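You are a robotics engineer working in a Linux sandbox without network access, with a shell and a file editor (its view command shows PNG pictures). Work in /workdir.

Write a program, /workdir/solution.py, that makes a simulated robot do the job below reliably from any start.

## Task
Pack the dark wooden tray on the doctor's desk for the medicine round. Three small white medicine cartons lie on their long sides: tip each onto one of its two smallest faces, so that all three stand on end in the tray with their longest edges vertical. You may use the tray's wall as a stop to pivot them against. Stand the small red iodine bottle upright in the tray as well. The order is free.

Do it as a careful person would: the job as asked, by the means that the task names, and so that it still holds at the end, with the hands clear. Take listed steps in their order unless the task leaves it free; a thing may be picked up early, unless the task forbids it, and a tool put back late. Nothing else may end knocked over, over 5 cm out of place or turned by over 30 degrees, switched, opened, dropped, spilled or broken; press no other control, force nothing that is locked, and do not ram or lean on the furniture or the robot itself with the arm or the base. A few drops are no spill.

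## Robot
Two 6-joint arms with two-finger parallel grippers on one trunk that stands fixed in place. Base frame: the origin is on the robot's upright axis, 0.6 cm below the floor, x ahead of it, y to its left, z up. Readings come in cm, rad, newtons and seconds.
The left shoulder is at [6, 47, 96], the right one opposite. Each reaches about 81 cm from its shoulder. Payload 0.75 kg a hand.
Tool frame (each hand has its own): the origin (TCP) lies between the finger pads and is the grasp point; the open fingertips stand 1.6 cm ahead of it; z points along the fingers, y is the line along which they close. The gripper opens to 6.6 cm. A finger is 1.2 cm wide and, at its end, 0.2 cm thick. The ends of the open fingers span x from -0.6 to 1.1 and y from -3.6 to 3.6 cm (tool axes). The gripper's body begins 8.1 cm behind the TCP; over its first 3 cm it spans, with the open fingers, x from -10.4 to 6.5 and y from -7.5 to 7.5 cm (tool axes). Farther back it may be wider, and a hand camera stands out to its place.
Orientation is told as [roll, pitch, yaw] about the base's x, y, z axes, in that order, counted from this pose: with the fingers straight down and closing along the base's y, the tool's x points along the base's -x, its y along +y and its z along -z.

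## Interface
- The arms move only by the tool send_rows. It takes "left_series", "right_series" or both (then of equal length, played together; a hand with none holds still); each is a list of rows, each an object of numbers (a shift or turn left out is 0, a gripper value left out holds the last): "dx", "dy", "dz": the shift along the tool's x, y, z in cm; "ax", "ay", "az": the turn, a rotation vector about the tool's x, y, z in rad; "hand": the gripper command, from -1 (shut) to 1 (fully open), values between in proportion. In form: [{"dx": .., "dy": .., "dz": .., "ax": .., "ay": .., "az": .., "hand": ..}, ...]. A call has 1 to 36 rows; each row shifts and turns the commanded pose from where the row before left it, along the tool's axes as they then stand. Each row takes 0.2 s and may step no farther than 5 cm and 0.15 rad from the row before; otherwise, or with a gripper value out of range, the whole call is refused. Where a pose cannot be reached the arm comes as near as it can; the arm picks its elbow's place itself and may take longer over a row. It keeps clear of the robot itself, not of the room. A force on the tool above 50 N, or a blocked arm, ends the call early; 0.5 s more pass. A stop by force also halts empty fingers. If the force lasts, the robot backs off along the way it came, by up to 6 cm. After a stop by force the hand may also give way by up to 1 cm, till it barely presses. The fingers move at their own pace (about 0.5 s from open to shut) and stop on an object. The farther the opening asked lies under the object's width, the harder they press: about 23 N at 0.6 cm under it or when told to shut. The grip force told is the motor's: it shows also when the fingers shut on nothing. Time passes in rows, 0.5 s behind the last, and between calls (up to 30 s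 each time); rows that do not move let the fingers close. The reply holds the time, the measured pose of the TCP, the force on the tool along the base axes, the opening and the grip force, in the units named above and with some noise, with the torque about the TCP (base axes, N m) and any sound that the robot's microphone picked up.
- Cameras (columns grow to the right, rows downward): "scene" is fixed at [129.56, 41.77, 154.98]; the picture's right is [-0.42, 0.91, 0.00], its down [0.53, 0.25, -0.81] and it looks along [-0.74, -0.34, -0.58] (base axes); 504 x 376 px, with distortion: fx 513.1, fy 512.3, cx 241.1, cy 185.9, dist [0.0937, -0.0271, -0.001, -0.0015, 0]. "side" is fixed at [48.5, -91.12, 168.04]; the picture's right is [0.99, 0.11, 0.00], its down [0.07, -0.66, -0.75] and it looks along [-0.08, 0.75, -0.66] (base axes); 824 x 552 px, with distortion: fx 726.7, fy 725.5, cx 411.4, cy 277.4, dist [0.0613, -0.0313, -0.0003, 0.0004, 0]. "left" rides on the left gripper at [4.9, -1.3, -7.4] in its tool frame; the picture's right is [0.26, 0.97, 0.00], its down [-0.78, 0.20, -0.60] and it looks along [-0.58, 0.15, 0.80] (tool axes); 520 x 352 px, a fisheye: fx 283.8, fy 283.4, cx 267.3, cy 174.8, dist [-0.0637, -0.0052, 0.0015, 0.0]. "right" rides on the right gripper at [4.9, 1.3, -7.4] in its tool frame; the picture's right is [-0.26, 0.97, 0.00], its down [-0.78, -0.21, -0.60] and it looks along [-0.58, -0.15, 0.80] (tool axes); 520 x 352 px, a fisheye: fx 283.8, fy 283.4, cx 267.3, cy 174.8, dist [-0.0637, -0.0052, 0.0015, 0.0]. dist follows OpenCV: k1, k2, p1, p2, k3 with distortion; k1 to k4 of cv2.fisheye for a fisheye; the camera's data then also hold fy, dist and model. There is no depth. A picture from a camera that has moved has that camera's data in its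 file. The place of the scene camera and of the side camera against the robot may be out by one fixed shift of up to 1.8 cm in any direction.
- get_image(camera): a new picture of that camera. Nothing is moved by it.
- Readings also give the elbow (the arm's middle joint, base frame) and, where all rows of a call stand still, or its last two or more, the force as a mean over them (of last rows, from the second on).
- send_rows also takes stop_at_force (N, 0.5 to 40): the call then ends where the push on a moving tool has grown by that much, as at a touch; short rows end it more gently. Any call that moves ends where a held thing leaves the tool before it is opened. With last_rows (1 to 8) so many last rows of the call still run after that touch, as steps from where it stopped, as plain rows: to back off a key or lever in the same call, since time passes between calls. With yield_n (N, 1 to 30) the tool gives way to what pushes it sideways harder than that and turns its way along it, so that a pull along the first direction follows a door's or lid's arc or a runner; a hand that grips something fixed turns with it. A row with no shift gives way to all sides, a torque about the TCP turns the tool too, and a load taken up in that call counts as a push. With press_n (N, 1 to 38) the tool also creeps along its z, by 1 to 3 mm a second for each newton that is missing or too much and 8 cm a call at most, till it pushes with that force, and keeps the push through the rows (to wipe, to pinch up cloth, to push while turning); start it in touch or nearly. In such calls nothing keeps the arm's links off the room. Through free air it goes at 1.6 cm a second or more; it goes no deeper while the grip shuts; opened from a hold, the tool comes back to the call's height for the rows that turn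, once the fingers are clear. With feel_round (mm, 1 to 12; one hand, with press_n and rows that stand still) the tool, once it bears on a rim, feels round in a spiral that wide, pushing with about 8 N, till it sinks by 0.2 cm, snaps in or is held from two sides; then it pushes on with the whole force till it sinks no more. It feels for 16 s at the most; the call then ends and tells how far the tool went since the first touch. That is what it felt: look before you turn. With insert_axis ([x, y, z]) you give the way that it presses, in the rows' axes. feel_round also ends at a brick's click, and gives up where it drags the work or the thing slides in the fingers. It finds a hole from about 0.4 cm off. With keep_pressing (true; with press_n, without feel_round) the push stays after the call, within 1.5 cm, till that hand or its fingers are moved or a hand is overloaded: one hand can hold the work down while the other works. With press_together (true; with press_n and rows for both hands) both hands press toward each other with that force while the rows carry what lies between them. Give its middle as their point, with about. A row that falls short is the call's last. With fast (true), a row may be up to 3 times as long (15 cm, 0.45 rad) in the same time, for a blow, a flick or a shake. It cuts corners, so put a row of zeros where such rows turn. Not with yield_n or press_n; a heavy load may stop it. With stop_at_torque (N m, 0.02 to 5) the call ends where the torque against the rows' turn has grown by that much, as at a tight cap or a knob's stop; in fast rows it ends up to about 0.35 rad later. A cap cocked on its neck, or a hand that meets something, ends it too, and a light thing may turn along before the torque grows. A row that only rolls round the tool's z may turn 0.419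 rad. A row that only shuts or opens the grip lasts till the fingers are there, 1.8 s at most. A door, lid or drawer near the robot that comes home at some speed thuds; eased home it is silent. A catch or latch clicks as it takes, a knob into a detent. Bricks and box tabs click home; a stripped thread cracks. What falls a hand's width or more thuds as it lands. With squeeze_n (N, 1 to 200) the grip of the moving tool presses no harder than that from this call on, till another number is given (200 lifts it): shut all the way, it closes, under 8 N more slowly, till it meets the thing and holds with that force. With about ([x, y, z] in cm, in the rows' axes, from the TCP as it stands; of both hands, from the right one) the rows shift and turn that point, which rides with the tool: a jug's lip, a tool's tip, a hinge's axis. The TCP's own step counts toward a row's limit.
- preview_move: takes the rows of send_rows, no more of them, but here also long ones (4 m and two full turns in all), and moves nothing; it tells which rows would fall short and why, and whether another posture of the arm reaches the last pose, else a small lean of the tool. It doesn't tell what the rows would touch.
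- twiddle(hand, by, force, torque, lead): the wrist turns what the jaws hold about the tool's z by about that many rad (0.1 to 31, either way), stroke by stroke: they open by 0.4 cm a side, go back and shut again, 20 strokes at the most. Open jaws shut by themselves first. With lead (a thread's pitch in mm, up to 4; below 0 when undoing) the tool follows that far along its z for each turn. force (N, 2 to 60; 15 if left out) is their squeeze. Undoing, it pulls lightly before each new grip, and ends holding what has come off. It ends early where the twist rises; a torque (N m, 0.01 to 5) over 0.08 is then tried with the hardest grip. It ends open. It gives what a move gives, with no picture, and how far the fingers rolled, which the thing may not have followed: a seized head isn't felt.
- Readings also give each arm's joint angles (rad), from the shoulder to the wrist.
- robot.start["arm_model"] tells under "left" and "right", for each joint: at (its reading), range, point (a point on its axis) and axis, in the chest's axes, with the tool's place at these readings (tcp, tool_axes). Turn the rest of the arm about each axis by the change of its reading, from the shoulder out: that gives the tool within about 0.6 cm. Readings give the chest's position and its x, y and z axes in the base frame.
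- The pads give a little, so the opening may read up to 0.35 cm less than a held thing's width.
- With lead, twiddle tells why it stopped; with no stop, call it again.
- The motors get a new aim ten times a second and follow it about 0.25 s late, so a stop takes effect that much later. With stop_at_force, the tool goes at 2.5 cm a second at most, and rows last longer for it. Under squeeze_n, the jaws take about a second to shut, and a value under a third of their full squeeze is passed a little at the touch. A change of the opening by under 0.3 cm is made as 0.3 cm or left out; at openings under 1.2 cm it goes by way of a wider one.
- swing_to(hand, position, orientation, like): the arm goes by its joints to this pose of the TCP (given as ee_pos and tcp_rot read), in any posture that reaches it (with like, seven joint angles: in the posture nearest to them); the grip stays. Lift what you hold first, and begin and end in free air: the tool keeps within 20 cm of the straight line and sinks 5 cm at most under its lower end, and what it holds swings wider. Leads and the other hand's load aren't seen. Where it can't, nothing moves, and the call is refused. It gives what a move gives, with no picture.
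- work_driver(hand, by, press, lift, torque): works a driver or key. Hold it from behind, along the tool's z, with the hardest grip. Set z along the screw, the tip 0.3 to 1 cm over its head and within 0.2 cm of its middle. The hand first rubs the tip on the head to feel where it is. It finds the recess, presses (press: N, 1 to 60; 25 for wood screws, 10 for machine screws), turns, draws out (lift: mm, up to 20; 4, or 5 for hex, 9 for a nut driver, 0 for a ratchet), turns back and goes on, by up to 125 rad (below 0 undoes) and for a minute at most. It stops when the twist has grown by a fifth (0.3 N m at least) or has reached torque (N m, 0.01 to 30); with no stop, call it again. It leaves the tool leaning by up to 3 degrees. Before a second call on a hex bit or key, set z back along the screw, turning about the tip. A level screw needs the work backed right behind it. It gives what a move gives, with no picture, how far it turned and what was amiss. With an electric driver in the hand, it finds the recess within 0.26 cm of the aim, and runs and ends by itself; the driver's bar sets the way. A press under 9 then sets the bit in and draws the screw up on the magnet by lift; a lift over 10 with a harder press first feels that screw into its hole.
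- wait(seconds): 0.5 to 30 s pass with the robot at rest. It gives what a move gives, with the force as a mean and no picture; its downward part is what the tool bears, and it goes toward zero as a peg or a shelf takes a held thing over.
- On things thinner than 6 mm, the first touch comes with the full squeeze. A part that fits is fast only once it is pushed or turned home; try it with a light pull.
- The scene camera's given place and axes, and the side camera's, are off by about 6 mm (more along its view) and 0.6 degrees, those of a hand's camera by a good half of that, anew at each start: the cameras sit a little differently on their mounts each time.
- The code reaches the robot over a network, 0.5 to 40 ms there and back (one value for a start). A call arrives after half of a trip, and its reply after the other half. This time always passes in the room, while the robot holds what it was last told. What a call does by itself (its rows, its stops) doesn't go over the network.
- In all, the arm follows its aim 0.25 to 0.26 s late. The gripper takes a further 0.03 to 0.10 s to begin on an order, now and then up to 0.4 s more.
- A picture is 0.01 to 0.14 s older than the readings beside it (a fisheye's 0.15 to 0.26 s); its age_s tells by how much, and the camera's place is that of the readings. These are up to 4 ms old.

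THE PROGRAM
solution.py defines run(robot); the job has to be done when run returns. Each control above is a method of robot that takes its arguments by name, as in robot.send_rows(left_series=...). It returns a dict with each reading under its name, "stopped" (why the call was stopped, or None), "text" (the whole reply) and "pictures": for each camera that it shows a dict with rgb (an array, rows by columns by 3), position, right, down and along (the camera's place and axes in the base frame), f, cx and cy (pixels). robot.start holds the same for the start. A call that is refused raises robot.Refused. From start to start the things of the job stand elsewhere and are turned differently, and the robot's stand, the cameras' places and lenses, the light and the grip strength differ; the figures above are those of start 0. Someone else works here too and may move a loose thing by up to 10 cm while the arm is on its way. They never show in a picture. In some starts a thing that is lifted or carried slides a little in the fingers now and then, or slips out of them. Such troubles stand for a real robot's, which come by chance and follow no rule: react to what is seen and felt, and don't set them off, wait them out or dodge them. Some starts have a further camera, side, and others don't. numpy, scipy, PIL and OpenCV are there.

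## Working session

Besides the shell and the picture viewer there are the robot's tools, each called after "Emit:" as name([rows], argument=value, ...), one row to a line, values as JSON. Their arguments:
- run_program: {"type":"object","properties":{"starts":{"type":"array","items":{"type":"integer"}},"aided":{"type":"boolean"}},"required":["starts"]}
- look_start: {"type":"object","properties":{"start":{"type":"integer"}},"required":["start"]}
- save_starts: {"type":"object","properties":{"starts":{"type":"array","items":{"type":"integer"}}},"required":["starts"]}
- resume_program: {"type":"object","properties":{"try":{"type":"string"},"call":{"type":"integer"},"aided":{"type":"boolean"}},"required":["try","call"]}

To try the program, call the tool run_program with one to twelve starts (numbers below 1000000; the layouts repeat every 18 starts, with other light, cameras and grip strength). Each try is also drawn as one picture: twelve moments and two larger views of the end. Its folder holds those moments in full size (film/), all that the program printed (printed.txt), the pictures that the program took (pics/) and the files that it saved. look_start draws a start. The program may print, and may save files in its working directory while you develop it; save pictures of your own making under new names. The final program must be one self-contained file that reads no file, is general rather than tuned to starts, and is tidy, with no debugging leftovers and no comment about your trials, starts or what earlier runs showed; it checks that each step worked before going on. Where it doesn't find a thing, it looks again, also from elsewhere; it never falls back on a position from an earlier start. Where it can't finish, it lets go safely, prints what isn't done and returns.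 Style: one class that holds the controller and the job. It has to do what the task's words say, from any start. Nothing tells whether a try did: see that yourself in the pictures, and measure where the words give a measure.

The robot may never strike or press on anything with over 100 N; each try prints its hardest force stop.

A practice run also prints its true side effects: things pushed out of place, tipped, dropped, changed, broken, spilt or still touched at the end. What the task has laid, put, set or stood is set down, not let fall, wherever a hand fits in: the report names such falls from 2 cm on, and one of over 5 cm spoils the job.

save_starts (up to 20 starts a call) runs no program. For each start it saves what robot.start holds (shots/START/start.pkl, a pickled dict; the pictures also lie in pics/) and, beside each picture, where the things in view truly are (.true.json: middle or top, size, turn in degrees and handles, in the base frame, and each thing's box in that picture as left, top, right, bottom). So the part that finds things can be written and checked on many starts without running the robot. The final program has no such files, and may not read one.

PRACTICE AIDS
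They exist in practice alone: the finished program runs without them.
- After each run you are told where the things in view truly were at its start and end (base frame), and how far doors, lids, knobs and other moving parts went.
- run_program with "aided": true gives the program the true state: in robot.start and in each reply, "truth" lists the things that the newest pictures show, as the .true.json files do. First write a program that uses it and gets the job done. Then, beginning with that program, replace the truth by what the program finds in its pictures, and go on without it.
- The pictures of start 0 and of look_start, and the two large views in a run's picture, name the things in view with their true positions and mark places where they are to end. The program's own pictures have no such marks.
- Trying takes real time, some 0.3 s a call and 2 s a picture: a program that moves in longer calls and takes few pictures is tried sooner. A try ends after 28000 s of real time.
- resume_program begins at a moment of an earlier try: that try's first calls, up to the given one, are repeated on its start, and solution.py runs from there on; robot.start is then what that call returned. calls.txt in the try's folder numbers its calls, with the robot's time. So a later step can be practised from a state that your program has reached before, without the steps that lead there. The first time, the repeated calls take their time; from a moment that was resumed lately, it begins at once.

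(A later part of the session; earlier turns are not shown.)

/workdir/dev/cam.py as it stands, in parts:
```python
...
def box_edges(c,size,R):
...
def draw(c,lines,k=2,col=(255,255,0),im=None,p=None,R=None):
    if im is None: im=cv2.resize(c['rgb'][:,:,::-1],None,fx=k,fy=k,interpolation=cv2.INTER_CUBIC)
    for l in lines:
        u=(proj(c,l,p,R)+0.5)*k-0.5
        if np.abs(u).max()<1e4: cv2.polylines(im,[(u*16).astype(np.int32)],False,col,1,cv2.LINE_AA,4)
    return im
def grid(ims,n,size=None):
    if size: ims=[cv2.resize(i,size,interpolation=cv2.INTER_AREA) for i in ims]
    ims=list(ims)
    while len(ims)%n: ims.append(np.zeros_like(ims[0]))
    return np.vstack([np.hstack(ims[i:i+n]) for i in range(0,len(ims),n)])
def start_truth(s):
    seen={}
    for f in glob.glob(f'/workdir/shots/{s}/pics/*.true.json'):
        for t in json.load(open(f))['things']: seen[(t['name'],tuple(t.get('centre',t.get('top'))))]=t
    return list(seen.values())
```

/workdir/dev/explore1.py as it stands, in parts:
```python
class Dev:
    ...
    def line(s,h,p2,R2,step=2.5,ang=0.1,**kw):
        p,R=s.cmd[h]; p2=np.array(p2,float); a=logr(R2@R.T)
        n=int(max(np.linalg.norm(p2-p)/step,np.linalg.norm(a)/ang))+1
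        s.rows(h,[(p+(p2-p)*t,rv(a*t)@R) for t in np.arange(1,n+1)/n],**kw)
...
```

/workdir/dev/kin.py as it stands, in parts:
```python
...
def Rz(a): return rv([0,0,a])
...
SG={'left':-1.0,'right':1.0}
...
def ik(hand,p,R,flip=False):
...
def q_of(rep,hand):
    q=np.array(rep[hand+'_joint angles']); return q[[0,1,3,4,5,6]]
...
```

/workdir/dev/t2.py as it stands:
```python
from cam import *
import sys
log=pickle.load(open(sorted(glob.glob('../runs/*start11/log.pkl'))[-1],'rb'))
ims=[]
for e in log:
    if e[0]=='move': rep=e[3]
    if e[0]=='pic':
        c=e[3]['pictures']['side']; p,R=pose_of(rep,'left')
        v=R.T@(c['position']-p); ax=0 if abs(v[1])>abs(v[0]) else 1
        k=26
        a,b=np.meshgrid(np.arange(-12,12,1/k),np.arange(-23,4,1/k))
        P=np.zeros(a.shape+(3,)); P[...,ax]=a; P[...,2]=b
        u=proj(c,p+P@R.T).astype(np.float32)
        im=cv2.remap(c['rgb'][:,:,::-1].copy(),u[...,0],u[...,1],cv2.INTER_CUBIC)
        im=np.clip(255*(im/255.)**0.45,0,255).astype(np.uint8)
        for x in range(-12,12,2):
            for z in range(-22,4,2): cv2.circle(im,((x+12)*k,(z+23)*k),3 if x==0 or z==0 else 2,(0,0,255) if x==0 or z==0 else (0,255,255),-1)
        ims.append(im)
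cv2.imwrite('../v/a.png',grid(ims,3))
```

Emit:
run_program(starts=[11], aided=true)

```text
start 11: the program ran to its end; ended at 23 s after 14 calls; force stops 0; side effects: none; picture: runs/006_start11/film.png
truly, at the start (base frame, cm): medicine box middle [28.2, -18.5, 76.6], turned 16.0 degrees; wooden tray middle [51.7, -5.4, 77.3], turned -94.0 degrees; medicine box middle [33.6, -6.1, 76.6], turned 74.0 degrees; medicine box middle [27.9, 0.8, 76.6], turned 96.0 degrees; iodine bottle middle [36.7, 18.3, 78.3], turned -70.0 degrees; wooden tray top [51.7, -5.4, 75.4], turned -94.0 degrees; keyboard nine key middle [67.7, 3.6, 75.9], slid to -0.0 (shut 0.0, open 0.2)
truly, at the end (base frame, cm): medicine box middle [28.2, -18.5, 76.6], turned 16.0 degrees; wooden tray middle [51.7, -5.4, 77.3], turned -94.0 degrees; medicine box middle [33.6, -6.1, 76.6], turned 74.0 degrees; medicine box middle [27.9, 0.8, 76.6], turned 96.0 degrees; iodine bottle middle [36.7, 18.3, 78.3], turned -70.0 degrees; wooden tray top [51.7, -5.4, 75.4], turned -94.0 degrees; keyboard nine key middle [67.7, 3.6, 75.9], slid to -0.0 (shut 0.0, open 0.2); keyboard six key middle [67.9, 5.7, 75.8], slid to -0.0 (shut 0.0, open 0.2); keyboard three key middle [68.1, 7.8, 75.7], slid to -0.0 (shut 0.0, open 0.2); keyboard eight key middle [69.8, 3.4, 75.9], slid to -0.0 (shut 0.0, open 0.2); keyboard five key middle [70.0, 5.5, 75.8], slid to -0.0 (shut 0.0, open 0.2); keyboard two key middle [70.2, 7.6, 75.7], slid to -0.0 (shut 0.0, open 0.2); keyboard seven key middle [71.9, 3.2, 75.9], slid to -0.0 (shut 0.0, open 0.2); keyboard four key middle [72.1, 5.3, 75.8], slid to -0.0 (shut 0.0, open 0.2); keyboard one key middle [72.3, 7.4, 75.7], slid to -0.0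 (shut 0.0, open 0.2); keyboard zero key middle [72.5, 9.4, 75.6], slid to -0.0 (shut 0.0, open 0.2)
truly, parts that move: keyboard nine key slides from 0 (shut) to 2 (open) mm: -0 at the start, -0 to -0 on the way, -0 at the end; keyboard six key slides from 0 (shut) to 2 (open) mm: -0 at the start, -0 to -0 on the way, -0 at the end; keyboard three key slides from 0 (shut) to 2 (open) mm: -0 at the start, -0 to -0 on the way, -0 at the end; keyboard eight key slides from 0 (shut) to 2 (open) mm: -0 at the start, -0 to -0 on the way, -0 at the end; keyboard five key slides from 0 (shut) to 2 (open) mm: -0 at the start, -0 to -0 on the way, -0 at the end; keyboard two key slides from 0 (shut) to 2 (open) mm: -0 at the start, -0 to -0 on the way, -0 at the end; keyboard seven key slides from 0 (shut) to 2 (open) mm: -0 at the start, -0 to -0 on the way, -0 at the end; keyboard four key slides from 0 (shut) to 2 (open) mm: -0 at the start, -0 to -0 on the way, -0 at the end
[ 29.45 -67.74 134.35] 726.7
right 4 t 1.4 cmd [ 30. -14. 108.] err [ 0.1   0.08 -1.34] [-1.6  1.   0. ] F [0.9, -0.5, -9.3] open 6.6 0.1 None []
right 12 t 4.3 cmd [ 20. -42. 106.] err [0.19 0.07 0.17] [ 0.5 -0.  -0. ] F [7.8, 4.2, 7.6] open 6.6 0.0 None []
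[ 0.89821224  0.6483504   1.2214758   0.44008833  0.94559815 -2.56091324]
left 27 t 10.3 cmd [37. -3. 96.] err [-0.15 -0.02  0.34] [ 0.  -0.1  0. ] F [-5.1, 6.4, 2.1] open 6.6 0.0 None []
left 3 t 11.5 cmd [37. -3. 90.] err [ 0.11 -0.32  0.94] [-0.4 -0.6 -0. ] F [3.3, -3.7, 6.5] open 6.6 0.1 None []
left 3 t 12.6 cmd [37. -3. 96.] err [-0.2  -0.01 -2.41] [ 1.8  1.4 -0.2] F [-2.1, 0.9, -9.6] open 6.6 0.0 None []
[ 0.89821224  0.6483504   1.2214758   0.44008833  0.94559815 -0.99011692]
left 13 t 15.8 cmd [37. -3. 96.] err [-0.15 -0.   -1.99] [ 1.5  1.1 -0.5] F [-0.5, 0.0, -7.0] open 6.6 0.0 None []
left 3 t 16.9 cmd [37. -3. 90.] err [ 0.12 -0.2   0.91] [-0.6 -0.5 -0. ] F [3.7, -3.7, 6.4] open 6.6 0.0 None []
left 3 t 18.1 cmd [37. -3. 96.] err [-0.18  0.05 -2.33] [ 1.8  1.4 -0.2] F [-3.2, 1.5, -9.3] open 6.6 0.0 None []
[0.89821224 0.6483504  1.2214758  0.44008833 0.94559815 0.58067941]
left 13 t 21.2 cmd [37. -3. 96.] err [-0.16  0.02 -2.13] [ 1.7  1.1 -0.6] F [9.7, -12.7, -2.9] open 6.6 0.1 None []
left 3 t 22.3 cmd [37. -3. 90.] err [ 0.07 -0.2   0.99] [-0.4 -0.6 -0.1] F [3.6, -3.5, 6.9] open 6.6 0.0 None []
left 3 t 23.5 cmd [37. -3. 96.] err [-0.19  0.1  -2.31] [ 1.8  1.4 -0.1] F [-1.2, 2.1, -8.5] open 6.6 0.0 None []
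```

```bash
cd /workdir/dev; python3 t2.py
```

```text
(no output)
```

View /workdir/v/a.png

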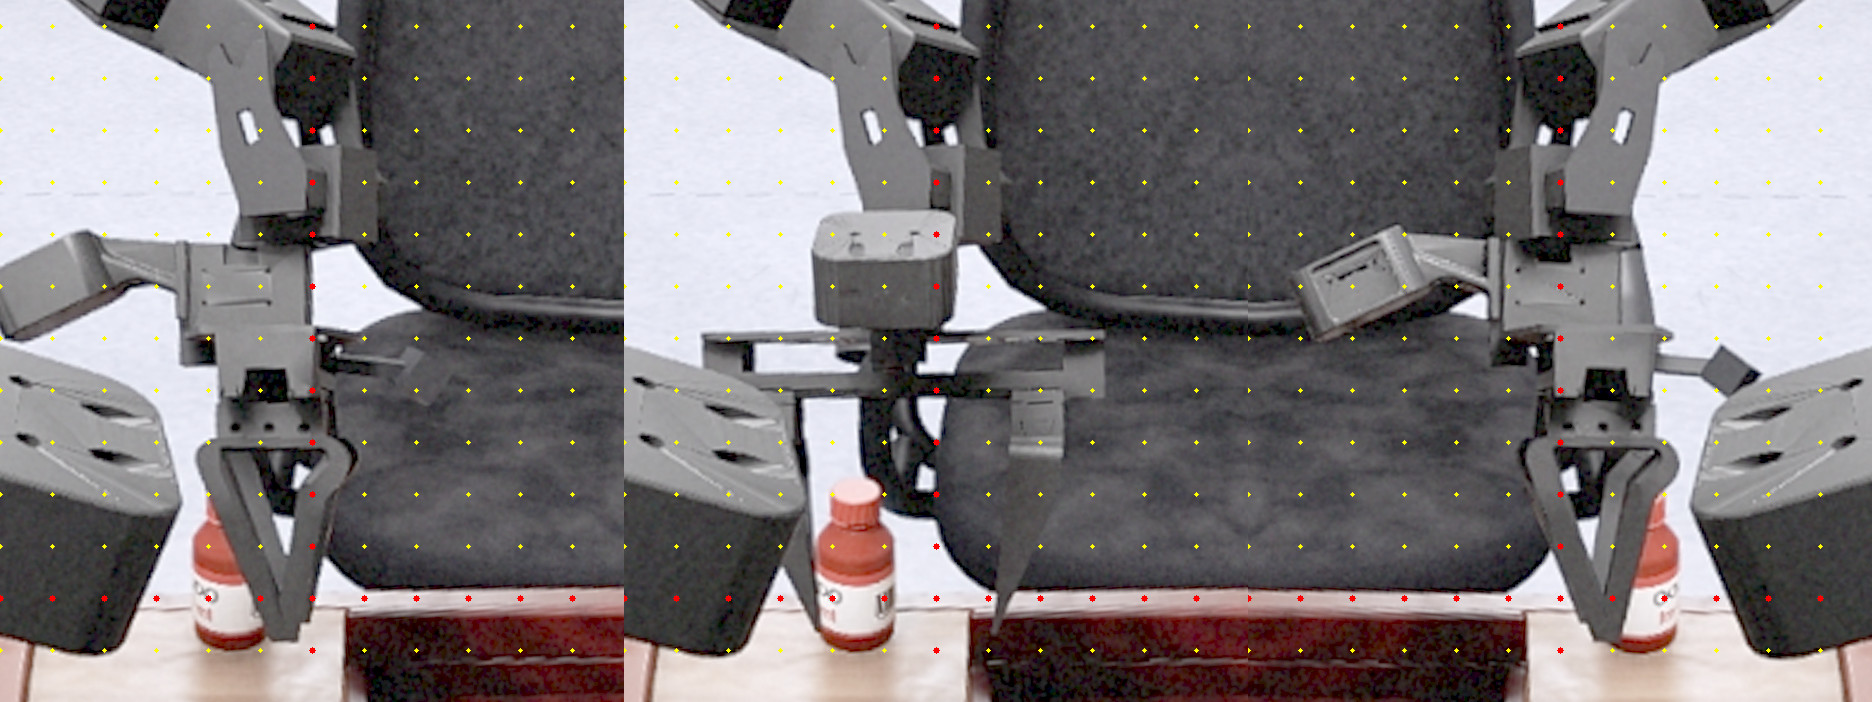

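```bash
cd /workdir/dev; cat > t3.py <<'E'
from cam import *
for f in ['../runs/004_start1/log.pkl','../runs/006_start11/log.pkl']:
    log=pickle.load(open(f,'rb'))
    last={h:q_of(log[0][1],h) for h in SG}
    for e in log:
        if e[0]=='move':
            h=e[1]; qc=ik(h,*e[2]); qm=q_of(e[3],h)
            print(h[0],'q',qc,'moved',np.degrees(qc-last[h]).round(0),'err',np.degrees(qm-qc)); last[h]=qc
E
python3 t3.py
```

```text
r q [ 1.03  0.1   1.31 -0.    1.73  1.03] moved [  7. -12.  -5.  -0.  16.   7.] err [-0.05  1.15  0.31  0.   -0.29 -0.05]
l q [ 1.03  0.1   1.31 -0.    1.73  1.03] moved [ 9. -1.  3. -0. -2.  9.] err [-0.4   1.38 -0.72  0.11  0.51 -0.4 ]
l q [ 1.03  0.1   1.31 -0.    1.73  1.03] moved [0. 0. 0. 0. 0. 0.] err [-0.17  1.38 -0.61  0.11  0.45 -0.17]
l q [ 1.03  0.1   1.31 -0.    1.73  1.03] moved [0. 0. 0. 0. 0. 0.] err [-0.17  1.38 -0.61  0.11  0.45 -0.17]
l q [ 0.82 -0.4   1.77  0.    1.77  0.82] moved [-12. -28.  26.   0.   2. -12.] err [ 0.25  0.94 -0.47 -0.   -0.1   0.19]
r q [ 0.88  0.34  1.15 -0.    1.66  0.88] moved [ -8.  14. -10.  -0.  -4.  -8.] err [ 0.06 -0.78  0.52  0.11  0.23  0.12]
r q [ 0.9   0.04  1.81 -0.07  0.8   0.13] moved [  1. -17.  38.  -4. -49. -43.] err [-0.05  1.17 -0.47  0.06  0.29  0.6 ]
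r q [ 0.88  0.18  1.99 -0.71  0.09  0.75] moved [ -1.   9.  10. -37. -40.  35.] err [ 0.17 -0.63 -0.42 -0.15  0.29  0.45]
r q [0.83 0.64 0.96 0.02 2.04 0.03] moved [ -3.  26. -59.  41. 112. -41.] err [ 0.04 -0.47  0.2   0.05 -0.33 -0.1 ]
r q [ 1.05  0.48  1.27 -0.49  1.75 -0.95] moved [ 13.  -9.  18. -29. -17. -56.] err [-0.11  1.6  -0.56  0.22  0.15  0.18]
r q [ 1.04  0.22  1.67 -0.58  0.92 -1.99] moved [ -1. -15.  23.  -5. -47. -59.] err [ 0.22  1.37 -0.41  0.08  0.16  0.45]
r q [ 0.83  0.27  1.49 -0.    1.39  0.03] moved [-12.   3. -11.  33.  27. 116.] err [ 0.08 -0.63  0.38  0.   -0.13 -0.49]
r q [0.57 0.28 1.58 0.61 1.38 1.32] moved [-15.   1.   6.  35.  -0.  74.] err [ 0.14 -0.54 -0.47  0.02  0.23 -0.67]
r q [0.57 0.28 1.58 0.61 1.38 1.32] moved [-0. -0. -0. -0. -0.  0.] err [-0.03 -0.31 -0.36  0.31  0.23 -0.61]
r q [0.57 0.28 1.58 0.61 1.38 1.32] moved [0. 0. 0. 0. 0. 0.] err [-0.03 -0.31 -0.36  0.31  0.23 -0.61]
r q [0.57 0.28 1.58 0.61 1.38 1.32] moved [0. 0. 0. 0. 0. 0.] err [-0.03 -0.31 -0.36  0.31  0.23 -0.38]
r q [0.57 0.28 1.58 0.61 1.38 1.32] moved [0. 0. 0. 0. 0. 0.] err [-0.03 -0.31 -0.36  0.31  0.23 -0.38]
r q [0.94 0.17 1.29 0.   1.69 0.94] moved [  3.  -5. -11.  -0.  15.   3.] err [-0.    1.41  0.53 -0.11 -0.08 -0.06]
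r q [ 0.34 -0.71  2.17  0.    1.68  0.34] moved [-34. -50.  51.   0.  -0. -34.] err [-0.57  0.35 -0.57  0.4   0.02 -0.57]
l q [ 0.9   0.6   1.11  0.4   1.1  -2.48] moved [  -8.   23.   -7.   23.  -37. -202.] err [ 0.22 -0.24 -0.21 -0.32  0.21  0.39]
l q [ 0.9   0.65  1.22  0.44  0.95 -2.56] moved [ 0.  3.  7.  2. -9. -5.] err [ 0.22 -0.13 -1.4  -0.64  0.71  0.63]
l q [ 0.9   0.6   1.11  0.4   1.1  -2.48] moved [ 0. -3. -7. -2.  9.  5.] err [ 0.16  2.28  0.19 -0.04 -0.19 -0.13]
l q [ 0.9   0.6   1.11  0.4   1.1  -0.91] moved [ 0. -0.  0. -0.  0. 90.] err [ 0.16  1.99 -0.09 -0.04  0.16 -0.4 ]
l q [ 0.9   0.65  1.22  0.44  0.95 -0.99] moved [ 0.  3.  7.  2. -9. -5.] err [ 0.16 -0.36 -0.89 -0.41  0.54  0.41]
l q [ 0.9   0.6   1.11  0.4   1.1  -0.91] moved [ 0. -3. -7. -2.  9.  5.] err [ 0.16  2.16  0.31  0.08 -0.07 -0.23]
l q [0.9  0.6  1.11 0.4  1.1  0.66] moved [ 0. -0.  0. -0.  0. 90.] err [ 0.05  2.11  0.02  0.08  0.16 -0.68]
l q [0.9  0.65 1.22 0.44 0.95 0.58] moved [ 0.  3.  7.  2. -9. -5.] err [ 0.05 -0.42 -0.89 -0.29  0.6   0.3 ]
l q [0.9  0.6  1.11 0.4  1.1  0.66] moved [ 0. -3. -7. -2.  9.  5.] err [ 0.05  2.11  0.42  0.08 -0.07 -0.11]
```

```bash
cd /workdir/dev; cat > t4.py <<'E'
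from cam import *
ims=[]
for s,cam in [(0,'side'),(4,'side'),(5,'side'),(11,'scene')]:
    d=pickle.load(open(f'../shots/{s}/start.pkl','rb')); c=d['pictures'][cam]
    T=[t for t in start_truth(s) if t['name']=='wooden tray' and 'centre' in t][0]
    Rt=Rz(np.radians(T['yaw']+90)); o=np.array(T['centre'])-[0,0,3.2]
    L=box_edges([-4,0,81],[40,118,4.6],np.eye(3))+box_edges(o+Rt@[40,-12,22],[44,30,44],Rt)+box_edges(o+Rt@[0,2,0],[64,56,0],Rt)
    c=dict(c); c['rgb']=np.clip(255*(c['rgb']/255.)**0.55,0,255).astype(np.uint8)
    L=[l for l in L if (((l-c['position'])@c['along'])/np.linalg.norm(l-c['position'],axis=1)).min()>0.7]
    ims.append(cv2.resize(draw(c,L,k=1),(824,552)))
cv2.imwrite('../v/a.png',grid(ims,2))
E
python3 t4.py
```

```text
(no output)
```

View /workdir/v/a.png

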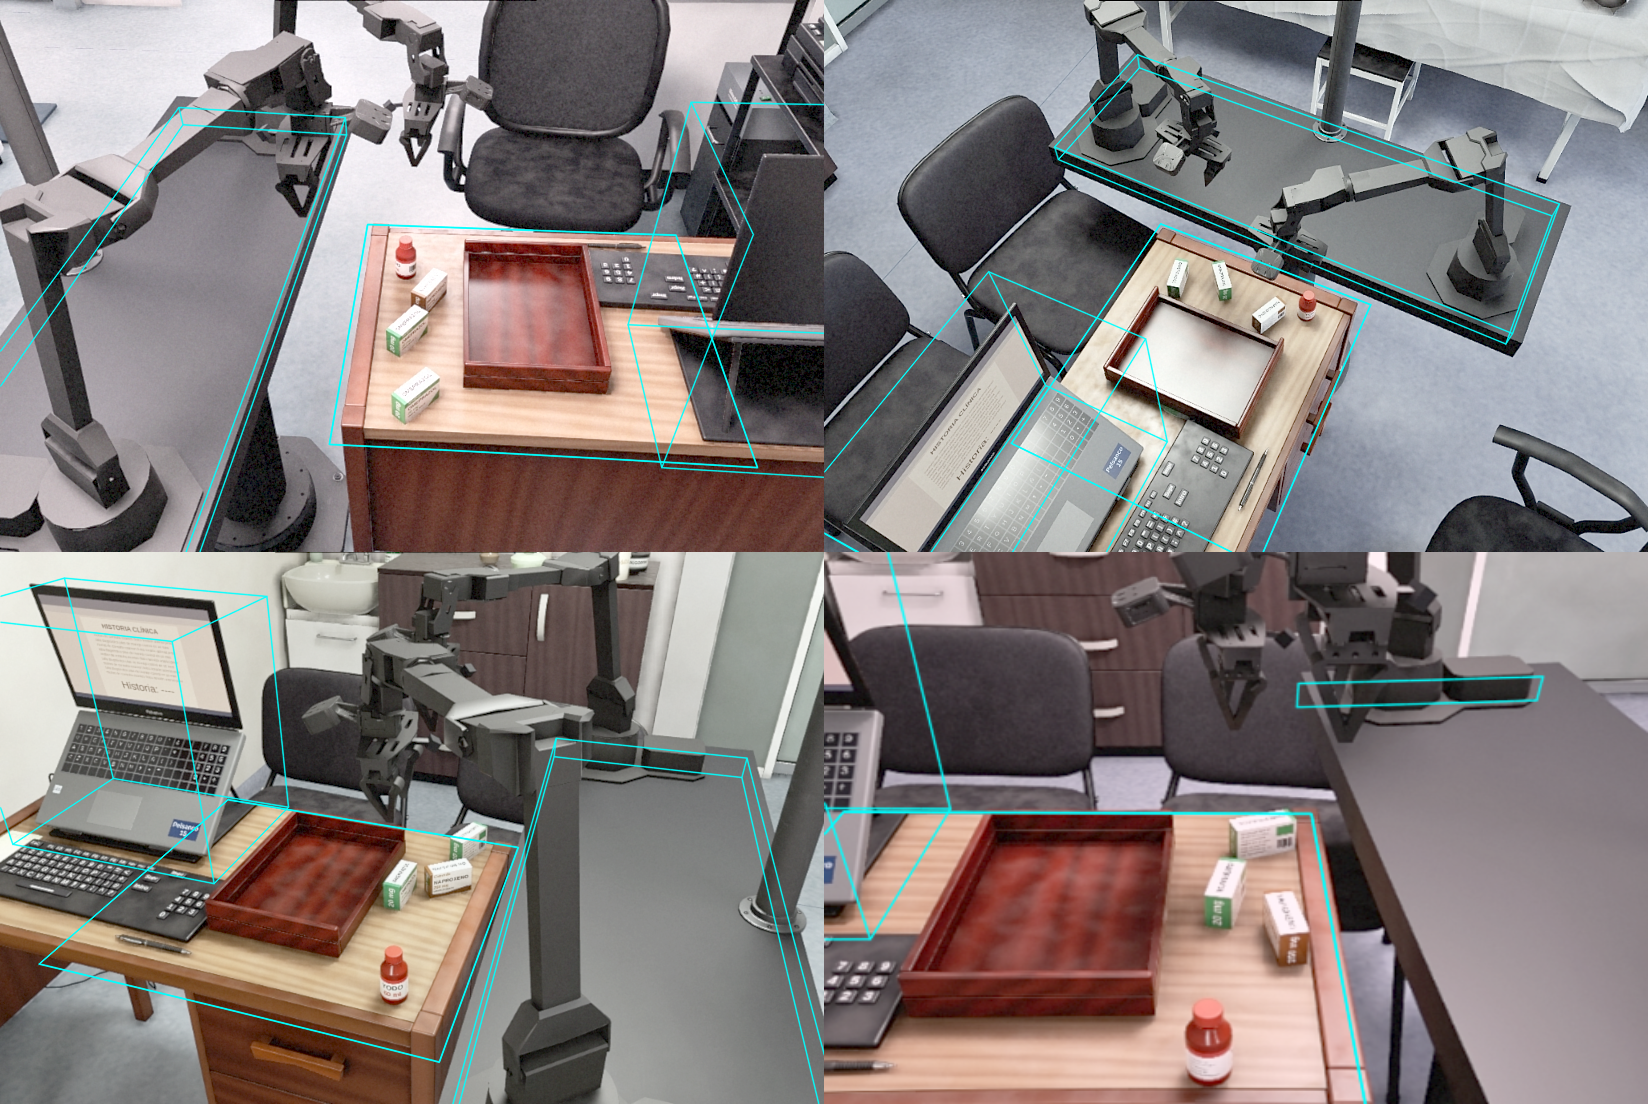

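```bash
cd /workdir/dev; cat > p0_head.py <<'E'
"""Stand three medicine cartons on end, and the iodine bottle upright, in the wooden tray.

A carton is gripped across its thickness with the hand leaning one way, turned by a
right angle in the air and set down with the hand leaning the other way. Things and
cameras are located by fitting shape models to the edges in the pictures.
Lengths are in cm and angles in rad.
"""
import itertools
import math
from types import SimpleNamespace as Record

import cv2
import numpy as np
from scipy.spatial.transform import Rotation

UP = np.array([0.0, 0.0, 1.0])
EYE = np.eye(3)

# The robot. Joints: waist, shoulder, elbow, forearm roll, wrist pitch, wrist roll.
SIDE = {"left": -1.0, "right": 1.0}
UPPER_ARM, ELBOW_OFFSET, FOREARM, HAND = math.hypot(30, 6), math.atan2(6, 30), 30.0, 19.98
JOINT_MIN = np.array([-1.0, -1.5, 0.42, -2.8, 0.28, -2.95])
JOINT_MAX = np.array([2.0, 1.15, 2.9, 2.8, 2.12, 2.95])
FINGERS_DOWN = np.diag([-1.0, 1.0, -1.0])
FULL_OPENING = 6.6
DECK = (np.array([-5.0, 0.0, 80.5]), np.array([21.0, 62.0, 3.0]))
# Parts of the hand in tool axes, each given by two cross-sections (x from, to, y from, to, z).
# A finger's y counts from its pad.
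FINGER_PARTS = [((-0.6, 1.1, 0.0, 0.3, 1.6), (-3.1, 3.2, 0.6, 2.8, -5.3)),
                ((-3.1, 3.2, 0.6, 2.8, -5.3), (-2.2, 2.2, 0.6, 2.8, -7.7))]
BODY_PARTS = [((-2.3, 2.0, -7.6, 7.6, -7.7), (-3.0, 3.0, -7.6, 7.6, -10.4)),
              ((-3.7, 3.0, -3.0, 3.0, -10.4), (-3.7, 3.5, -3.5, 3.5, -22.0)),
              ((-10.5, -10.1, -2.5, 2.5, -9.9), (-11.3, -3.5, -2.5, 2.5, -12.1)),
              ((-11.3, -3.5, -2.5, 2.5, -12.1), (-7.5, -3.5, -2.5, 2.5, -14.2)),
              ((4.3, 5.9, -2.4, 2.4, -7.4), (2.0, 6.5, -2.4, 2.4, -8.8))]

# The things, as half sizes; their own z is the axis that has to end vertical.
HALF = {"carton": np.array([1.5, 2.5, 3.9]), "bottle": np.array([2.0, 2.0, 4.25])}
POSTURE = {"end": EYE,
           "side": np.array([[0.0, 0.0, 1.0], [1.0, 0.0, 0.0], [0.0, 1.0, 0.0]]),
           "flat": np.array([[0.0, 0.0, 1.0], [0.0, -1.0, 0.0], [1.0, 0.0, 0.0]])}
# The tray's x runs from its low front wall to its back wall; z counts from the desk.
TRAY_X, TRAY_Y, TRAY_WALL = 11.5, 16.0, 1.2
TRAY_FOOT, TRAY_FLOOR, TRAY_FRONT, TRAY_RIM = 0.3, 1.3, 3.5, 6.1

SQUEEZE = {"carton": 8.0, "bottle": 14.0}
HOVER = {"pick": 6.5, "place": 3.5}


def turn(vector):
    """Rotation matrix of a rotation vector."""
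    return cv2.Rodrigues(np.asarray(vector, float))[0]


def turn_between(start, end):
    """Rotation vector, in the base frame, that takes one set of axes to another."""
    return Rotation.from_matrix(end @ start.T).as_rotvec()


def about_z(angle):
    c, s = math.cos(angle), math.sin(angle)
    return np.array([[c, -s, 0.0], [s, c, 0.0], [0.0, 0.0, 1.0]])


def about_y(angle):
    c, s = math.cos(angle), math.sin(angle)
    return np.array([[c, 0.0, s], [0.0, 1.0, 0.0], [-s, 0.0, c]])


def tool_axes(heading, lean):
    """Tool axes with level jaws; the fingers point down and, by lean, towards heading."""
    return about_z(heading) @ about_y(-lean) @ FINGERS_DOWN


def pose(p, R):
    return Record(p=np.asarray(p, float), R=R)


def chain(a, b):
    """Pose b, given in the frame of a, in the frame that a is given in."""
    return pose(a.p + a.R @ b.p, a.R @ b.R)


def inverse(a):
    return pose(-a.R.T @ a.p, a.R.T)


def raised(a, height):
    return pose(a.p + height * UP, a.R)


def block(frame, low, high):
    """Box between two corners of a frame."""
    low, high = np.asarray(low, float), np.asarray(high, float)
    return Record(p=frame.p + frame.R @ (low + high) / 2, R=frame.R, half=abs(high - low) / 2, round=False)


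def lattice(near, far, spacing):
    """Points all over the surface of a part that is given by two cross-sections."""
    near, far = np.array(near), np.array(far)
    extent = [max(near[1] - near[0], far[1] - far[0]), max(near[3] - near[2], far[3] - far[2]), abs(far[4] - near[4])]
    steps = np.stack(np.meshgrid(*[np.linspace(0, 1, int(e / spacing) + 2) for e in extent]), -1).reshape(-1, 3)
    a, b, c = steps[(steps % 1 == 0).any(axis=1)].T
    x0, x1, y0, y1, z = (near + c[:, None] * (far - near)).T
    return np.c_[x0 + a * (x1 - x0), y0 + b * (y1 - y0), z]


def distance(points, solid):
    """Distance of points from a box or a cylinder, negative inside it."""
    local = np.abs((points - solid.p) @ solid.R)
    if solid.round:
        local = np.stack([np.hypot(local[..., 0], local[..., 1]), 0 * local[..., 0], local[..., 2]], -1)
    over = local - solid.half
    return np.linalg.norm(np.maximum(over, 0), axis=-1) + np.minimum(over.max(axis=-1), 0)


E
cat > p1_arm.py <<'E'
    # ------------------------------------------------------------------ kinematics

    def forward(self, arm, q):
        """Tool pose at the given joint angles, with the places of elbow and wrist."""
        waist = about_z(arm.side * q[0])
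        elbow = arm.shoulder + (waist @ about_y(q[1] + ELBOW_OFFSET))[:, 2] * UPPER_ARM
        forearm = waist @ about_y(q[1] + q[2])
        wrist = elbow + forearm[:, 2] * FOREARM
        axes = forearm @ about_z(arm.side * q[3]) @ about_y(q[4]) @ about_z(arm.side * q[5])
        return Record(p=wrist + axes[:, 2] * HAND, R=axes, elbow=elbow, wrist=wrist)

    def reach_wrist(self, arm, wrist):
        """Waist, shoulder and elbow angles that bring the wrist as near as can be to a point."""
        x, y, z = wrist - arm.shoulder
        cosine = (x * x + y * y + z * z - UPPER_ARM ** 2 - FOREARM ** 2) / (2 * UPPER_ARM * FOREARM)
        bend = math.acos(min(max(cosine, -1.0), 0.98))
        slope = math.atan2(math.hypot(x, y), z) - math.atan2(FOREARM * math.sin(bend),
                                                             UPPER_ARM + FOREARM * math.cos(bend))
        return [arm.side * math.atan2(y, x), slope - ELBOW_OFFSET, bend + ELBOW_OFFSET]

    def joints_for(self, arm, tool):
        """Joint angles for a tool pose; they may lie outside the working range."""
        q = self.reach_wrist(arm, tool.p - tool.R[:, 2] * HAND)
        rest = (about_z(arm.side * q[0]) @ about_y(q[1] + q[2])).T @ tool.R
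        return np.array(q + [arm.side * math.atan2(rest[1, 2], rest[0, 2]), math.acos(min(rest[2, 2], 1.0)),
                             arm.side * math.atan2(rest[2, 1], -rest[2, 0])])

    @staticmethod
    def joint_room(q):
        """How far joint angles are from the nearest end of their working range."""
        return min((q - JOINT_MIN).min(), (JOINT_MAX - q).min())

    def straight(self, arm, start, goal):
        """Joint path along which the tool goes in a straight line from joints start to a pose."""
        begin = self.forward(arm, start)
        shift, twist = goal.p - begin.p, turn_between(begin.R, goal.R)
        path = [self.joints_for(arm, pose(begin.p + t * shift, turn(t * twist) @ begin.R))
                for t in np.linspace(0, 1, 9)[1:]]
        return np.unwrap([start] + path, axis=0)

    def sweep(self, arm, start, goal):
        """Joint path on which the wrist joints turn evenly and the tool keeps near the straight line."""
        begin, end = self.forward(arm, start), self.forward(arm, goal)
        path = []
        for t in np.linspace(0, 1, 21):
            q = start + t * (goal - start)
            for _ in range(4):
                now = self.forward(arm, q)
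                q[:3] = self.reach_wrist(arm, now.wrist + 0.6 * (begin.p + t * (end.p - begin.p) - now.p))
            path.append(q)
        return np.array(path)

    # ------------------------------------------------------------------ motion

    def read(self, reply):
        for arm in self.arms.values():
            arm.q = np.delete(np.array(reply[arm.name + "_joint angles"], float), 2)
            arm.opening = reply[arm.name + "_opening"]

    def send(self, arm, rows, **options):
        """Play rows; False if the robot ended them early."""
        for first in range(0, len(rows), 36):
            reply = self.robot.send_rows(**{arm.name + "_series": rows[first:first + 36]}, **options)
            self.read(reply)
            if reply["stopped"]:
                arm.command = arm.q.copy()
                return False
        return True

    def follow(self, arm, path, pace):
        """Run along a joint path at up to pace cm a row, aiming ahead by each joint's friction lag."""
        tools = [self.forward(arm, q) for q in path]
        lengths = [max(np.linalg.norm(b.p - a.p), 22 * np.linalg.norm(turn_between(a.R, b.R)), 14 * abs(qb - qa).max())
                   for a, b, qa, qb in zip(tools, tools[1:], path, path[1:])]
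        marks = np.r_[0, np.cumsum(np.array(lengths) + 1e-6)]
        t = np.linspace(0, 1, int(1.3 * marks[-1] / pace) + 3)[1:]
        aims = np.array([np.interp((0.4 * t + 0.6 * t * t * (3 - 2 * t)) * marks[-1], marks, q) for q in path.T]).T
        rows, turned_at, joints = [], arm.q.copy(), np.arange(6)
        lag, moved = arm.q - arm.command, np.zeros(6, bool)
        for aim in aims:
            going = abs(aim - turned_at) > 0.002
            arm.rising[going] = (aim > turned_at)[going]
            turned_at[going] = aim[going]
            moved |= going
            rows += self.rows_to(arm, aim - np.where(moved, arm.lag[arm.rising, joints], lag))
        done = self.send(arm, rows)
        if done and not arm.touching:
            arm.lag[arm.rising, joints] = np.where(moved, np.clip(arm.q - arm.command, -0.07, 0.07),
                                                   arm.lag[arm.rising, joints])
        return done

    def rows_to(self, arm, command):
        """Rows that take the commanded pose to that of the given joint angles."""
        begin, end = self.forward(arm, arm.command), self.forward(arm, command)
        count = int(max(np.linalg.norm(end.p - begin.p) / 4.5, np.linalg.norm(turn_between(begin.R, end.R)) / 0.14)) + 1
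        rows = []
        for q in np.linspace(arm.command, command, count + 1)[1:]:
            end = self.forward(arm, q)
            step = np.r_[begin.R.T @ (end.p - begin.p), begin.R.T @ turn_between(begin.R, end.R)]
            rows.append(dict(zip(("dx", "dy", "dz", "ax", "ay", "az"), step.tolist())))
            begin = end
        arm.command = command
        return rows

    def go_straight(self, arm, tool, pace=1.0):
        """Move the tool, as the joints read it, in a straight line."""
        return self.follow(arm, self.straight(arm, arm.q, tool), pace)

    def set_jaws(self, arm, opening, squeeze=None):
        options = {} if squeeze is None else {"squeeze_n": squeeze}
        self.send(arm, [{"hand": 2 * opening / FULL_OPENING - 1}] + [{"dx": 0.0}] * 3, **options)

E
cat > p2_plan.py <<'E'
    # ------------------------------------------------------------------ the scene as solids

    def in_tray(self, point):
        x, y, _ = (point - self.tray.p) @ self.tray.R
        return abs(x) < TRAY_X and abs(y) < TRAY_Y

    def resting(self, kind, posture, x, y, heading):
        """A thing that rests at a spot, on the desk or on the tray's floor."""
        axes = about_z(heading) @ POSTURE[posture]
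        p = np.array([x, y, self.tray.p[2] + abs(axes[2]) @ HALF[kind]])
        p[2] += TRAY_FLOOR * self.in_tray(p)
        return Record(kind=kind, posture=posture, p=p, R=axes, half=HALF[kind], round=kind == "bottle")

    def packed(self, thing):
        return thing.posture == "end" and self.in_tray(thing.p)

    def tray_walls(self):
        x, y, w = TRAY_X, TRAY_Y, TRAY_WALL
        return [block(self.tray, (-x, -y, TRAY_FOOT), (w - x, y, TRAY_FRONT)),
                block(self.tray, (x - w, -y, TRAY_FOOT), (x, y, TRAY_RIM)),
                block(self.tray, (-x, -y, TRAY_FOOT), (x, w - y, TRAY_RIM)),
                block(self.tray, (-x, y - w, TRAY_FOOT), (x, y, TRAY_RIM))]

    def supports(self):
        return [block(self.tray, (-60, -80, -20), (80, 80, 0)),
                block(self.tray, (-TRAY_X, -TRAY_Y, 0), (TRAY_X, TRAY_Y, TRAY_FLOOR))]

    def obstacles(self, arm, but=None):
        """What an arm has to keep clear of: things, tray walls, the desk's far part and the robot."""
        idle = self.forward(self.other(arm), self.other(arm).home)
        return ([thing for thing in self.things if thing is not but] + self.tray_walls()
                + [block(self.tray, (TRAY_X + 4, -60, 0), (80, 60, 60)),
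                   block(pose(DECK[0], EYE), -DECK[1] - 1.5, DECK[1] + 1.5),
                   block(idle, (-15, -12, -27), (10, 12, 5))])

    def hand_parts(self, opening):
        """Surface points, in tool axes, of each convex part of the hand."""
        return self.body + [(finger + [0, opening / 2, 0]) * [1, way, 1] for way in (-1, 1) for finger in self.finger]

    def hand_room(self, tools, opening, solids):
        """Room left between the hand, at any of these poses, and the solids, beyond what its errors need."""
        points = np.vstack(self.hand_parts(opening))
        need = 0.3 + 0.07 * np.hypot(points[:, 0], points[:, 2])
        cloud = np.array([tool.p + points @ tool.R.T for tool in tools])
        return min((distance(cloud, solid) - need).min() for solid in solids)

    @staticmethod
    def load_room(kind, places, solids):
        """Room left between a thing, at any of these poses, and the solids."""
        x, y, z = HALF[kind]
        points = lattice((-x, x, -y, y, -z), (-x, x, -y, y, z), 1.8)
        cloud = np.array([place.p + points @ place.R.T for place in places])
        return min(distance(cloud, solid).min() for solid in solids)

    # ------------------------------------------------------------------ planning

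    @staticmethod
    def merit(room, enough):
        """Zero for enough room, and falling ever faster below it."""
        return -max(1 - room / enough, 0) ** 2

    def column_room(self, arm, tool, height):
        """Joint room on the way straight down to a tool pose; negative where it can't be done."""
        low, high = self.joints_for(arm, tool), self.joints_for(arm, raised(tool, height))
        return min(self.joint_room(low), self.joint_room(high)) if abs(high - low).max() < 1.2 else -1.0

    def grip_options(self, thing, arm, tipping):
        """Tool poses to take a thing with, as (heading, lean, width, offset from its middle)."""
        outward = math.atan2(*(thing.p - arm.shoulder)[1::-1])
        if thing.posture == "end":
            if thing.kind == "bottle":
                ways = [(outward + swing, 4.0) for swing in np.radians([0, -25, 25, -50, 50, -80, 80])]
            else:
                ways = [(math.atan2(*(way * thing.R[1::-1, 1])), 3.0) for way in (-1, 1)]
            return [(heading, lean, width, (0.6 if thing.round else 2.0) * UP)
                    for heading, width in ways for lean in np.radians([35, 50])]
        width, height = 2 * abs(np.cross(UP, thing.R[:, 2]) @ thing.R) @ thing.half, abs(thing.R[2]) @ thing.half
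        ends = [thing.R[:, 2]] if thing.round else [thing.R[:, 2], -thing.R[:, 2]]
        along, above = (0.5, 0.3) if thing.round else (2.0, max(height - 1.2, 0.5))
        if tipping:
            return [(math.atan2(end[1], end[0]), lean, width, along * end + above * UP)
                    for end in ends for lean in np.radians([-35, -28, -20])]
        return [(math.atan2(way * thing.R[1, 2], way * thing.R[0, 2]), lean, width, above * UP)
                for way in (-1, 1) for lean in np.radians([-20, 0, 20, 35])]

    def grips(self, thing, tipping):
        """The ways in which a hand can take a thing, best first."""
        found = []
        for arm in self.arms.values():
            solids = self.obstacles(arm, but=thing)
            for heading, lean, width, offset in self.grip_options(thing, arm, tipping):
                tool = pose(thing.p + offset, tool_axes(heading, lean))
                joint_room = self.column_room(arm, tool, HOVER["pick"] + 2)
                if joint_room < 0 or self.hand_room([tool], width, self.supports()) < -0.4:
                    continue
                column = [raised(tool, height) for height in (0, 2, 4, HOVER["pick"])]
                openings = {min(width + gap, FULL_OPENING) for gap in (1.6, 2.2, 2.8, 3.6)}
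                rooms = {opening: min(self.hand_room(column, opening, solids), (opening - width) / 2 - 0.4)
                         for opening in openings}
                opening = max(rooms, key=rooms.get)
                if rooms[opening] > 0:
                    merit = 3 * self.merit(rooms[opening], 1.4) + self.merit(joint_room, 0.2)
                    found.append(Record(arm=arm, thing=thing, tool=tool, heading=heading, lean=lean, width=width,
                                        opening=opening, merit=merit, held=chain(inverse(tool), thing)))
        return sorted(found, key=lambda grip: -grip.merit)

    def set_down(self, grip, held, lean, x, y, heading):
        """Tool pose, and the thing's, when a held thing is lowered onto a spot with the given heading and lean."""
        axes = tool_axes(heading, lean)
        thing = Record(**{**vars(grip.thing), "R": axes @ held.R})
        spot = np.array([x, y, self.tray.p[2]])
        depth = abs(thing.R[2]) @ thing.half
        thing.p = spot + (TRAY_FLOOR * self.in_tray(spot) + depth) * UP
        return pose(thing.p - axes @ held.p, axes), thing

    def places(self, grip, held, lean):
        """The ways to set a held thing down in the tray with the given lean, best first."""
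        arm, found = grip.arm, []
        solids = self.obstacles(arm, but=grip.thing)
        neighbours = [thing for thing in self.things if thing is not grip.thing and self.in_tray(thing.p)]
        for across, along in itertools.product((5.5, 2.0, -1.5, -5.0), np.linspace(-10, 10, 7)):
            x, y, _ = self.tray.p + self.tray.R @ [across, along, 0]
            outward = math.atan2(y - arm.shoulder[1], x - arm.shoulder[0])
            for swing in np.radians([0, -20, 20, -40, 40, -60, 60]):
                tool, thing = self.set_down(grip, held, lean, x, y, outward + swing)
                joint_room = self.column_room(arm, tool, HOVER["pick"] + 1)
                if joint_room < 0:
                    continue
                load_room = self.load_room(thing.kind, [thing], solids)
                if load_room < 1.2:
                    continue
                opening = min(grip.width + 3.0, FULL_OPENING)
                room = self.hand_room([tool, raised(tool, 3)], opening, solids + self.supports())
                if room < 0.2:
                    continue
                gap = min([np.linalg.norm((thing.p - other.p)[:2]) for other in neighbours], default=12.0)
                merit = (3 * self.merit(room, 2.2) + self.merit(joint_room, 0.25) + 2 * self.merit(load_room, 2.5)
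                         + 2 * self.merit(gap, 10.0) + 0.03 * across + 0.01 * arm.side * along - 0.1 * abs(swing))
                found.append(Record(tool=tool, thing=thing, lean=lean, spot=(x, y, outward + swing),
                                    opening=opening, merit=merit))
        return sorted(found, key=lambda place: -place.merit)

    def route(self, arm, start, goal, opening, load=None, rises=(0, 3, 6, 9, 13, 18), least=1.5):
        """The lowest joint path from joints start up, across and down to a tool pose that is clear of everything."""
        begin = self.forward(arm, start)
        solids = self.obstacles(arm, but=load and load.thing) + self.supports()
        for rise in rises:
            level = min(begin.p[2], goal.p[2]) + rise
            up = self.straight(arm, start, raised(begin, max(level - begin.p[2], 0)))
            down = self.straight(arm, self.joints_for(arm, goal), raised(goal, max(level - goal.p[2], 0)))[::-1]
            across = self.sweep(arm, up[-1], down[0])
            path = np.vstack([up, across[1:], down[1:]])
            if min(self.joint_room(q) for q in path) < min(self.joint_room(start), 0) - 0.1:
                continue
            tools = [self.forward(arm, q) for q in across]
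            rooms = [self.hand_room([tool], opening, solids) for tool in tools]
            if load:
                rooms = [min(room, self.load_room(load.thing.kind, [chain(tool, load.held)], solids) - 0.5)
                         for room, tool in zip(rooms, tools)]
            if min(rooms) >= least:
                return path
        return None

    def plan(self, thing):
        """The best way to stand a thing in the tray with one grip, or None."""
        options, places = [], {}
        for grip in self.grips(thing, tipping=True)[:6]:
            lean = grip.lean + (0 if thing.posture == "end" else math.pi / 2)
            key = (grip.arm.name, round(lean, 2))
            if key not in places:
                places[key] = self.places(grip, grip.held, lean)[:12]
            options += [(grip, place) for place in places[key]]
        for grip, place in sorted(options, key=lambda option: -option[0].merit - option[1].merit):
            start = self.joints_for(grip.arm, raised(grip.tool, HOVER["pick"]))
            if self.route(grip.arm, start, raised(place.tool, HOVER["place"]), grip.width, grip) is not None:
                return Record(grip=grip, place=place, merit=grip.merit + place.merit)
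        return None

E
cat > p3_init.py <<'E'
class TrayPacker:
    """Controller for the two arms, and the job."""

    def __init__(self, robot):
        self.robot = robot
        self.finger = [lattice(*part, 1.3) for part in FINGER_PARTS]
        self.body = [lattice(*part, 2.2) for part in BODY_PARTS]
        self.arms = {}
        for name, side in SIDE.items():
            shoulder = np.add(robot.start["chest position"], robot.start["arm_model"][name]["point"][1])
            lag = np.array([[0.003, 0.026, 0.006, 0.002, 0.004, 0.005], [-0.003, -0.008, -0.010, -0.002, -0.004, -0.005]])
            arm = Record(name=name, side=side, shoulder=shoulder, lag=lag, rising=np.zeros(6, int), touching=False)
            arm.home = self.joints_for(arm, pose([27, -30 * side, 108], tool_axes(0.8 * side, 0.3)))
            self.arms[name] = arm
        self.read(robot.start)
        for arm in self.arms.values():
            arm.command = arm.q.copy()
        self.tray, self.things = None, []

    def other(self, arm):
        return self.arms["left" if arm.name == "right" else "right"]

E
cat > devlib.py <<'E'


def truth_scene(job, things):
    T = [t for t in things if t['name'] == 'wooden tray' and 'centre' in t][0]
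    job.tray = pose(np.array(T['centre']) - [0, 0, 3.2], about_z(math.radians(T['yaw'] + 90)))
    job.things = []
    for t in things:
        if t['name'] == 'medicine box':
            job.things.append(job.resting('carton', 'side', *t['centre'][:2], math.radians(t['yaw'])))
        if t['name'] == 'iodine bottle':
            job.things.append(job.resting('bottle', 'end', *t['centre'][:2], 0))
E
cat > t5.py <<'E'
import pickle,time,sys
from cam import start_truth
exec(''.join(open(f).read() for f in ['p0_head.py','p3_init.py','p1_arm.py','p2_plan.py','devlib.py']))
np.set_printoptions(precision=2,suppress=True,linewidth=200)
for s in map(int,sys.argv[1:]):
    job=TrayPacker(Record(start=pickle.load(open(f'../shots/{s}/start.pkl','rb'))))
    truth_scene(job,start_truth(s)); t0=time.time(); out=[]
    while True:
        plans=[p for p in (job.plan(t) for t in job.things if not job.packed(t)) if p]
        if not plans: break
        b=max(plans,key=lambda p:p.merit)
        job.things[[t is b.grip.thing for t in job.things].index(True)]=Record(**{**vars(b.place.thing),'posture':'end'})
        l=(b.place.thing.p-job.tray.p)@job.tray.R
        out.append(f"{b.grip.thing.kind[0]}{b.grip.arm.name[0].upper()} l{np.degrees(b.grip.lean):.0f} o{b.grip.opening:.1f} ({l[0]:.0f},{l[1]:.0f}) h{np.degrees(b.place.spot[2]):.0f} m{b.grip.merit:.1f}/{b.place.merit:.1f}")
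    print(s,len(out),f'{time.time()-t0:.0f}s',' | '.join(out))
E
export OMP_NUM_THREADS=1 OPENBLAS_NUM_THREADS=1; (python3 t5.py 0 1 2 3 4 5 6 7 8 > a.txt &  python3 t5.py 9 10 11 12 13 14 15 16 17 > b.txt; wait); cat a.txt b.txt
```

```text
0 4 4s bL l35 o6.6 (-2,3) h-39 m-0.4/-0.1 | cR l-20 o6.6 (-5,-10) h-22 m-0.0/-1.8 | cL l-20 o5.2 (-5,10) h23 m-0.8/-1.2 | cL l-20 o6.6 (-5,-3) h-25 m-0.3/-2.0
1 4 5s cL l-28 o6.6 (2,-3) h-63 m0.0/-0.1 | cR l-35 o6.6 (-5,7) h32 m0.0/-0.4 | cR l-20 o6.6 (-5,-3) h6 m-0.3/-0.6 | bL l35 o6.6 (2,10) h-94 m-0.4/-2.2
2 4 5s cL l-35 o6.6 (2,7) h6 m0.0/-0.1 | cR l-35 o6.6 (2,-3) h22 m-0.0/-0.4 | bL l35 o6.6 (-5,-0) h-3 m-0.4/-0.3 | cR l-28 o6.6 (-5,-10) h-18 m-0.8/-1.4
3 4 6s cR l-35 o6.6 (6,-3) h2 m0.0/-0.0 | cR l-20 o6.6 (-5,-0) h11 m0.0/-0.3 | bL l35 o6.6 (2,7) h-81 m-0.4/-0.2 | cL l-35 o5.8 (-5,10) h18 m-2.2/-1.0
4 3 4s cL l-28 o6.6 (6,3) h-1 m0.0/-0.1 | bL l35 o6.6 (-5,-3) h-32 m-0.4/-0.2 | cL l-20 o5.8 (-5,7) h14 m-0.6/-0.5
5 4 4s cR l-20 o6.6 (2,3) h67 m0.0/-0.2 | bL l35 o6.6 (-5,-7) h-33 m-0.4/-0.2 | cL l-20 o6.6 (-5,10) h19 m-1.6/-1.0 | cR l-20 o4.6 (-5,3) h12 m-2.1/-2.4
6 4 4s cL l-35 o5.8 (2,3) h-20 m-0.2/-0.2 | bL l35 o6.6 (-5,7) h-1 m-0.4/-0.4 | cR l-28 o5.8 (6,-7) h-7 m-0.5/-0.6 | cR l-20 o4.6 (-5,-3) h2 m-3.0/-0.4
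7 4 6s cR l-35 o6.6 (2,-7) h2 m0.0/-0.2 | bL l35 o6.6 (5,7) h6 m-0.4/0.0 | cR l-20 o6.6 (-5,-7) h6 m0.0/-0.7 | cR l-28 o5.8 (-5,3) h13 m-1.7/-0.5
8 4 5s cR l-28 o6.6 (6,-7) h-11 m0.0/-0.0 | cR l-35 o6.6 (-2,-0) h-3 m-0.2/-0.1 | cR l-20 o6.6 (-5,-7) h-5 m0.0/-0.8 | bL l35 o6.6 (-5,7) h-65 m-0.4/-1.0
9 4 7s cR l-28 o6.6 (5,-7) h-1 m-0.0/-0.0 | cL l-28 o6.6 (6,3) h-1 m-0.1/-0.1 | cR l-35 o6.6 (-5,3) h12 m0.0/-0.2 | bL l35 o6.6 (-5,-10) h-55 m-0.4/-1.9
10 3 4s cL l-28 o6.6 (2,-0) h-62 m0.0/-0.2 | cL l-35 o6.6 (-5,7) h-1 m0.0/-0.3 | cR l-20 o6.6 (-5,-3) h3 m0.0/-0.5
11 4 6s cR l-28 o6.6 (6,-3) h-3 m-0.1/0.0 | cR l-20 o6.6 (-5,3) h8 m-0.0/-0.3 | cR l-35 o6.6 (-1,-7) h-1 m-0.1/-0.5 | bL l35 o6.6 (2,10) h-81 m-0.4/-2.0
12 3 7s cR l-20 o6.6 (2,3) h66 m-0.2/-0.1 | cL l-35 o6.6 (-5,-3) h-13 m-0.1/-0.2 | bL l35 o6.6 (-5,7) h-7 m-0.4/-0.4
13 3 4s cR l-28 o6.6 (6,-3) h16 m0.0/-0.2 | cL l-28 o6.6 (-5,7) h-1 m-0.0/-0.3 | cR l-20 o6.6 (-5,-3) h2 m0.0/-0.4
14 3 6s cR l-35 o6.6 (5,-3) h-3 m0.0/0.0 | cR l-20 o6.6 (-5,7) h10 m0.0/-0.5 | bL l35 o6.6 (-5,-7) h-55 m-0.4/-1.0
15 3 3s cR l-20 o5.8 (2,3) h62 m-0.3/-0.3 | bL l35 o6.6 (-5,7) h-4 m-0.4/-0.4 | cR l-20 o6.6 (-5,-7) h-0 m-2.2/-0.7
16 3 4s cR l-20 o6.6 (2,3) h68 m0.0/-0.3 | bL l35 o6.6 (-5,-7) h-32 m-0.4/-0.2 | cL l-35 o6.6 (-5,3) h-26 m-0.8/-0.7
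17 4 4s cR l-35 o6.6 (2,-7) h-2 m0.0/-0.1 | cR l-28 o6.6 (-5,0) h6 m-0.0/-0.3 | bL l35 o6.6 (-2,7) h-79 m-0.4/-0.4 | cR l-20 o6.6 (-5,-10) h-20 m0.0/-1.6
```

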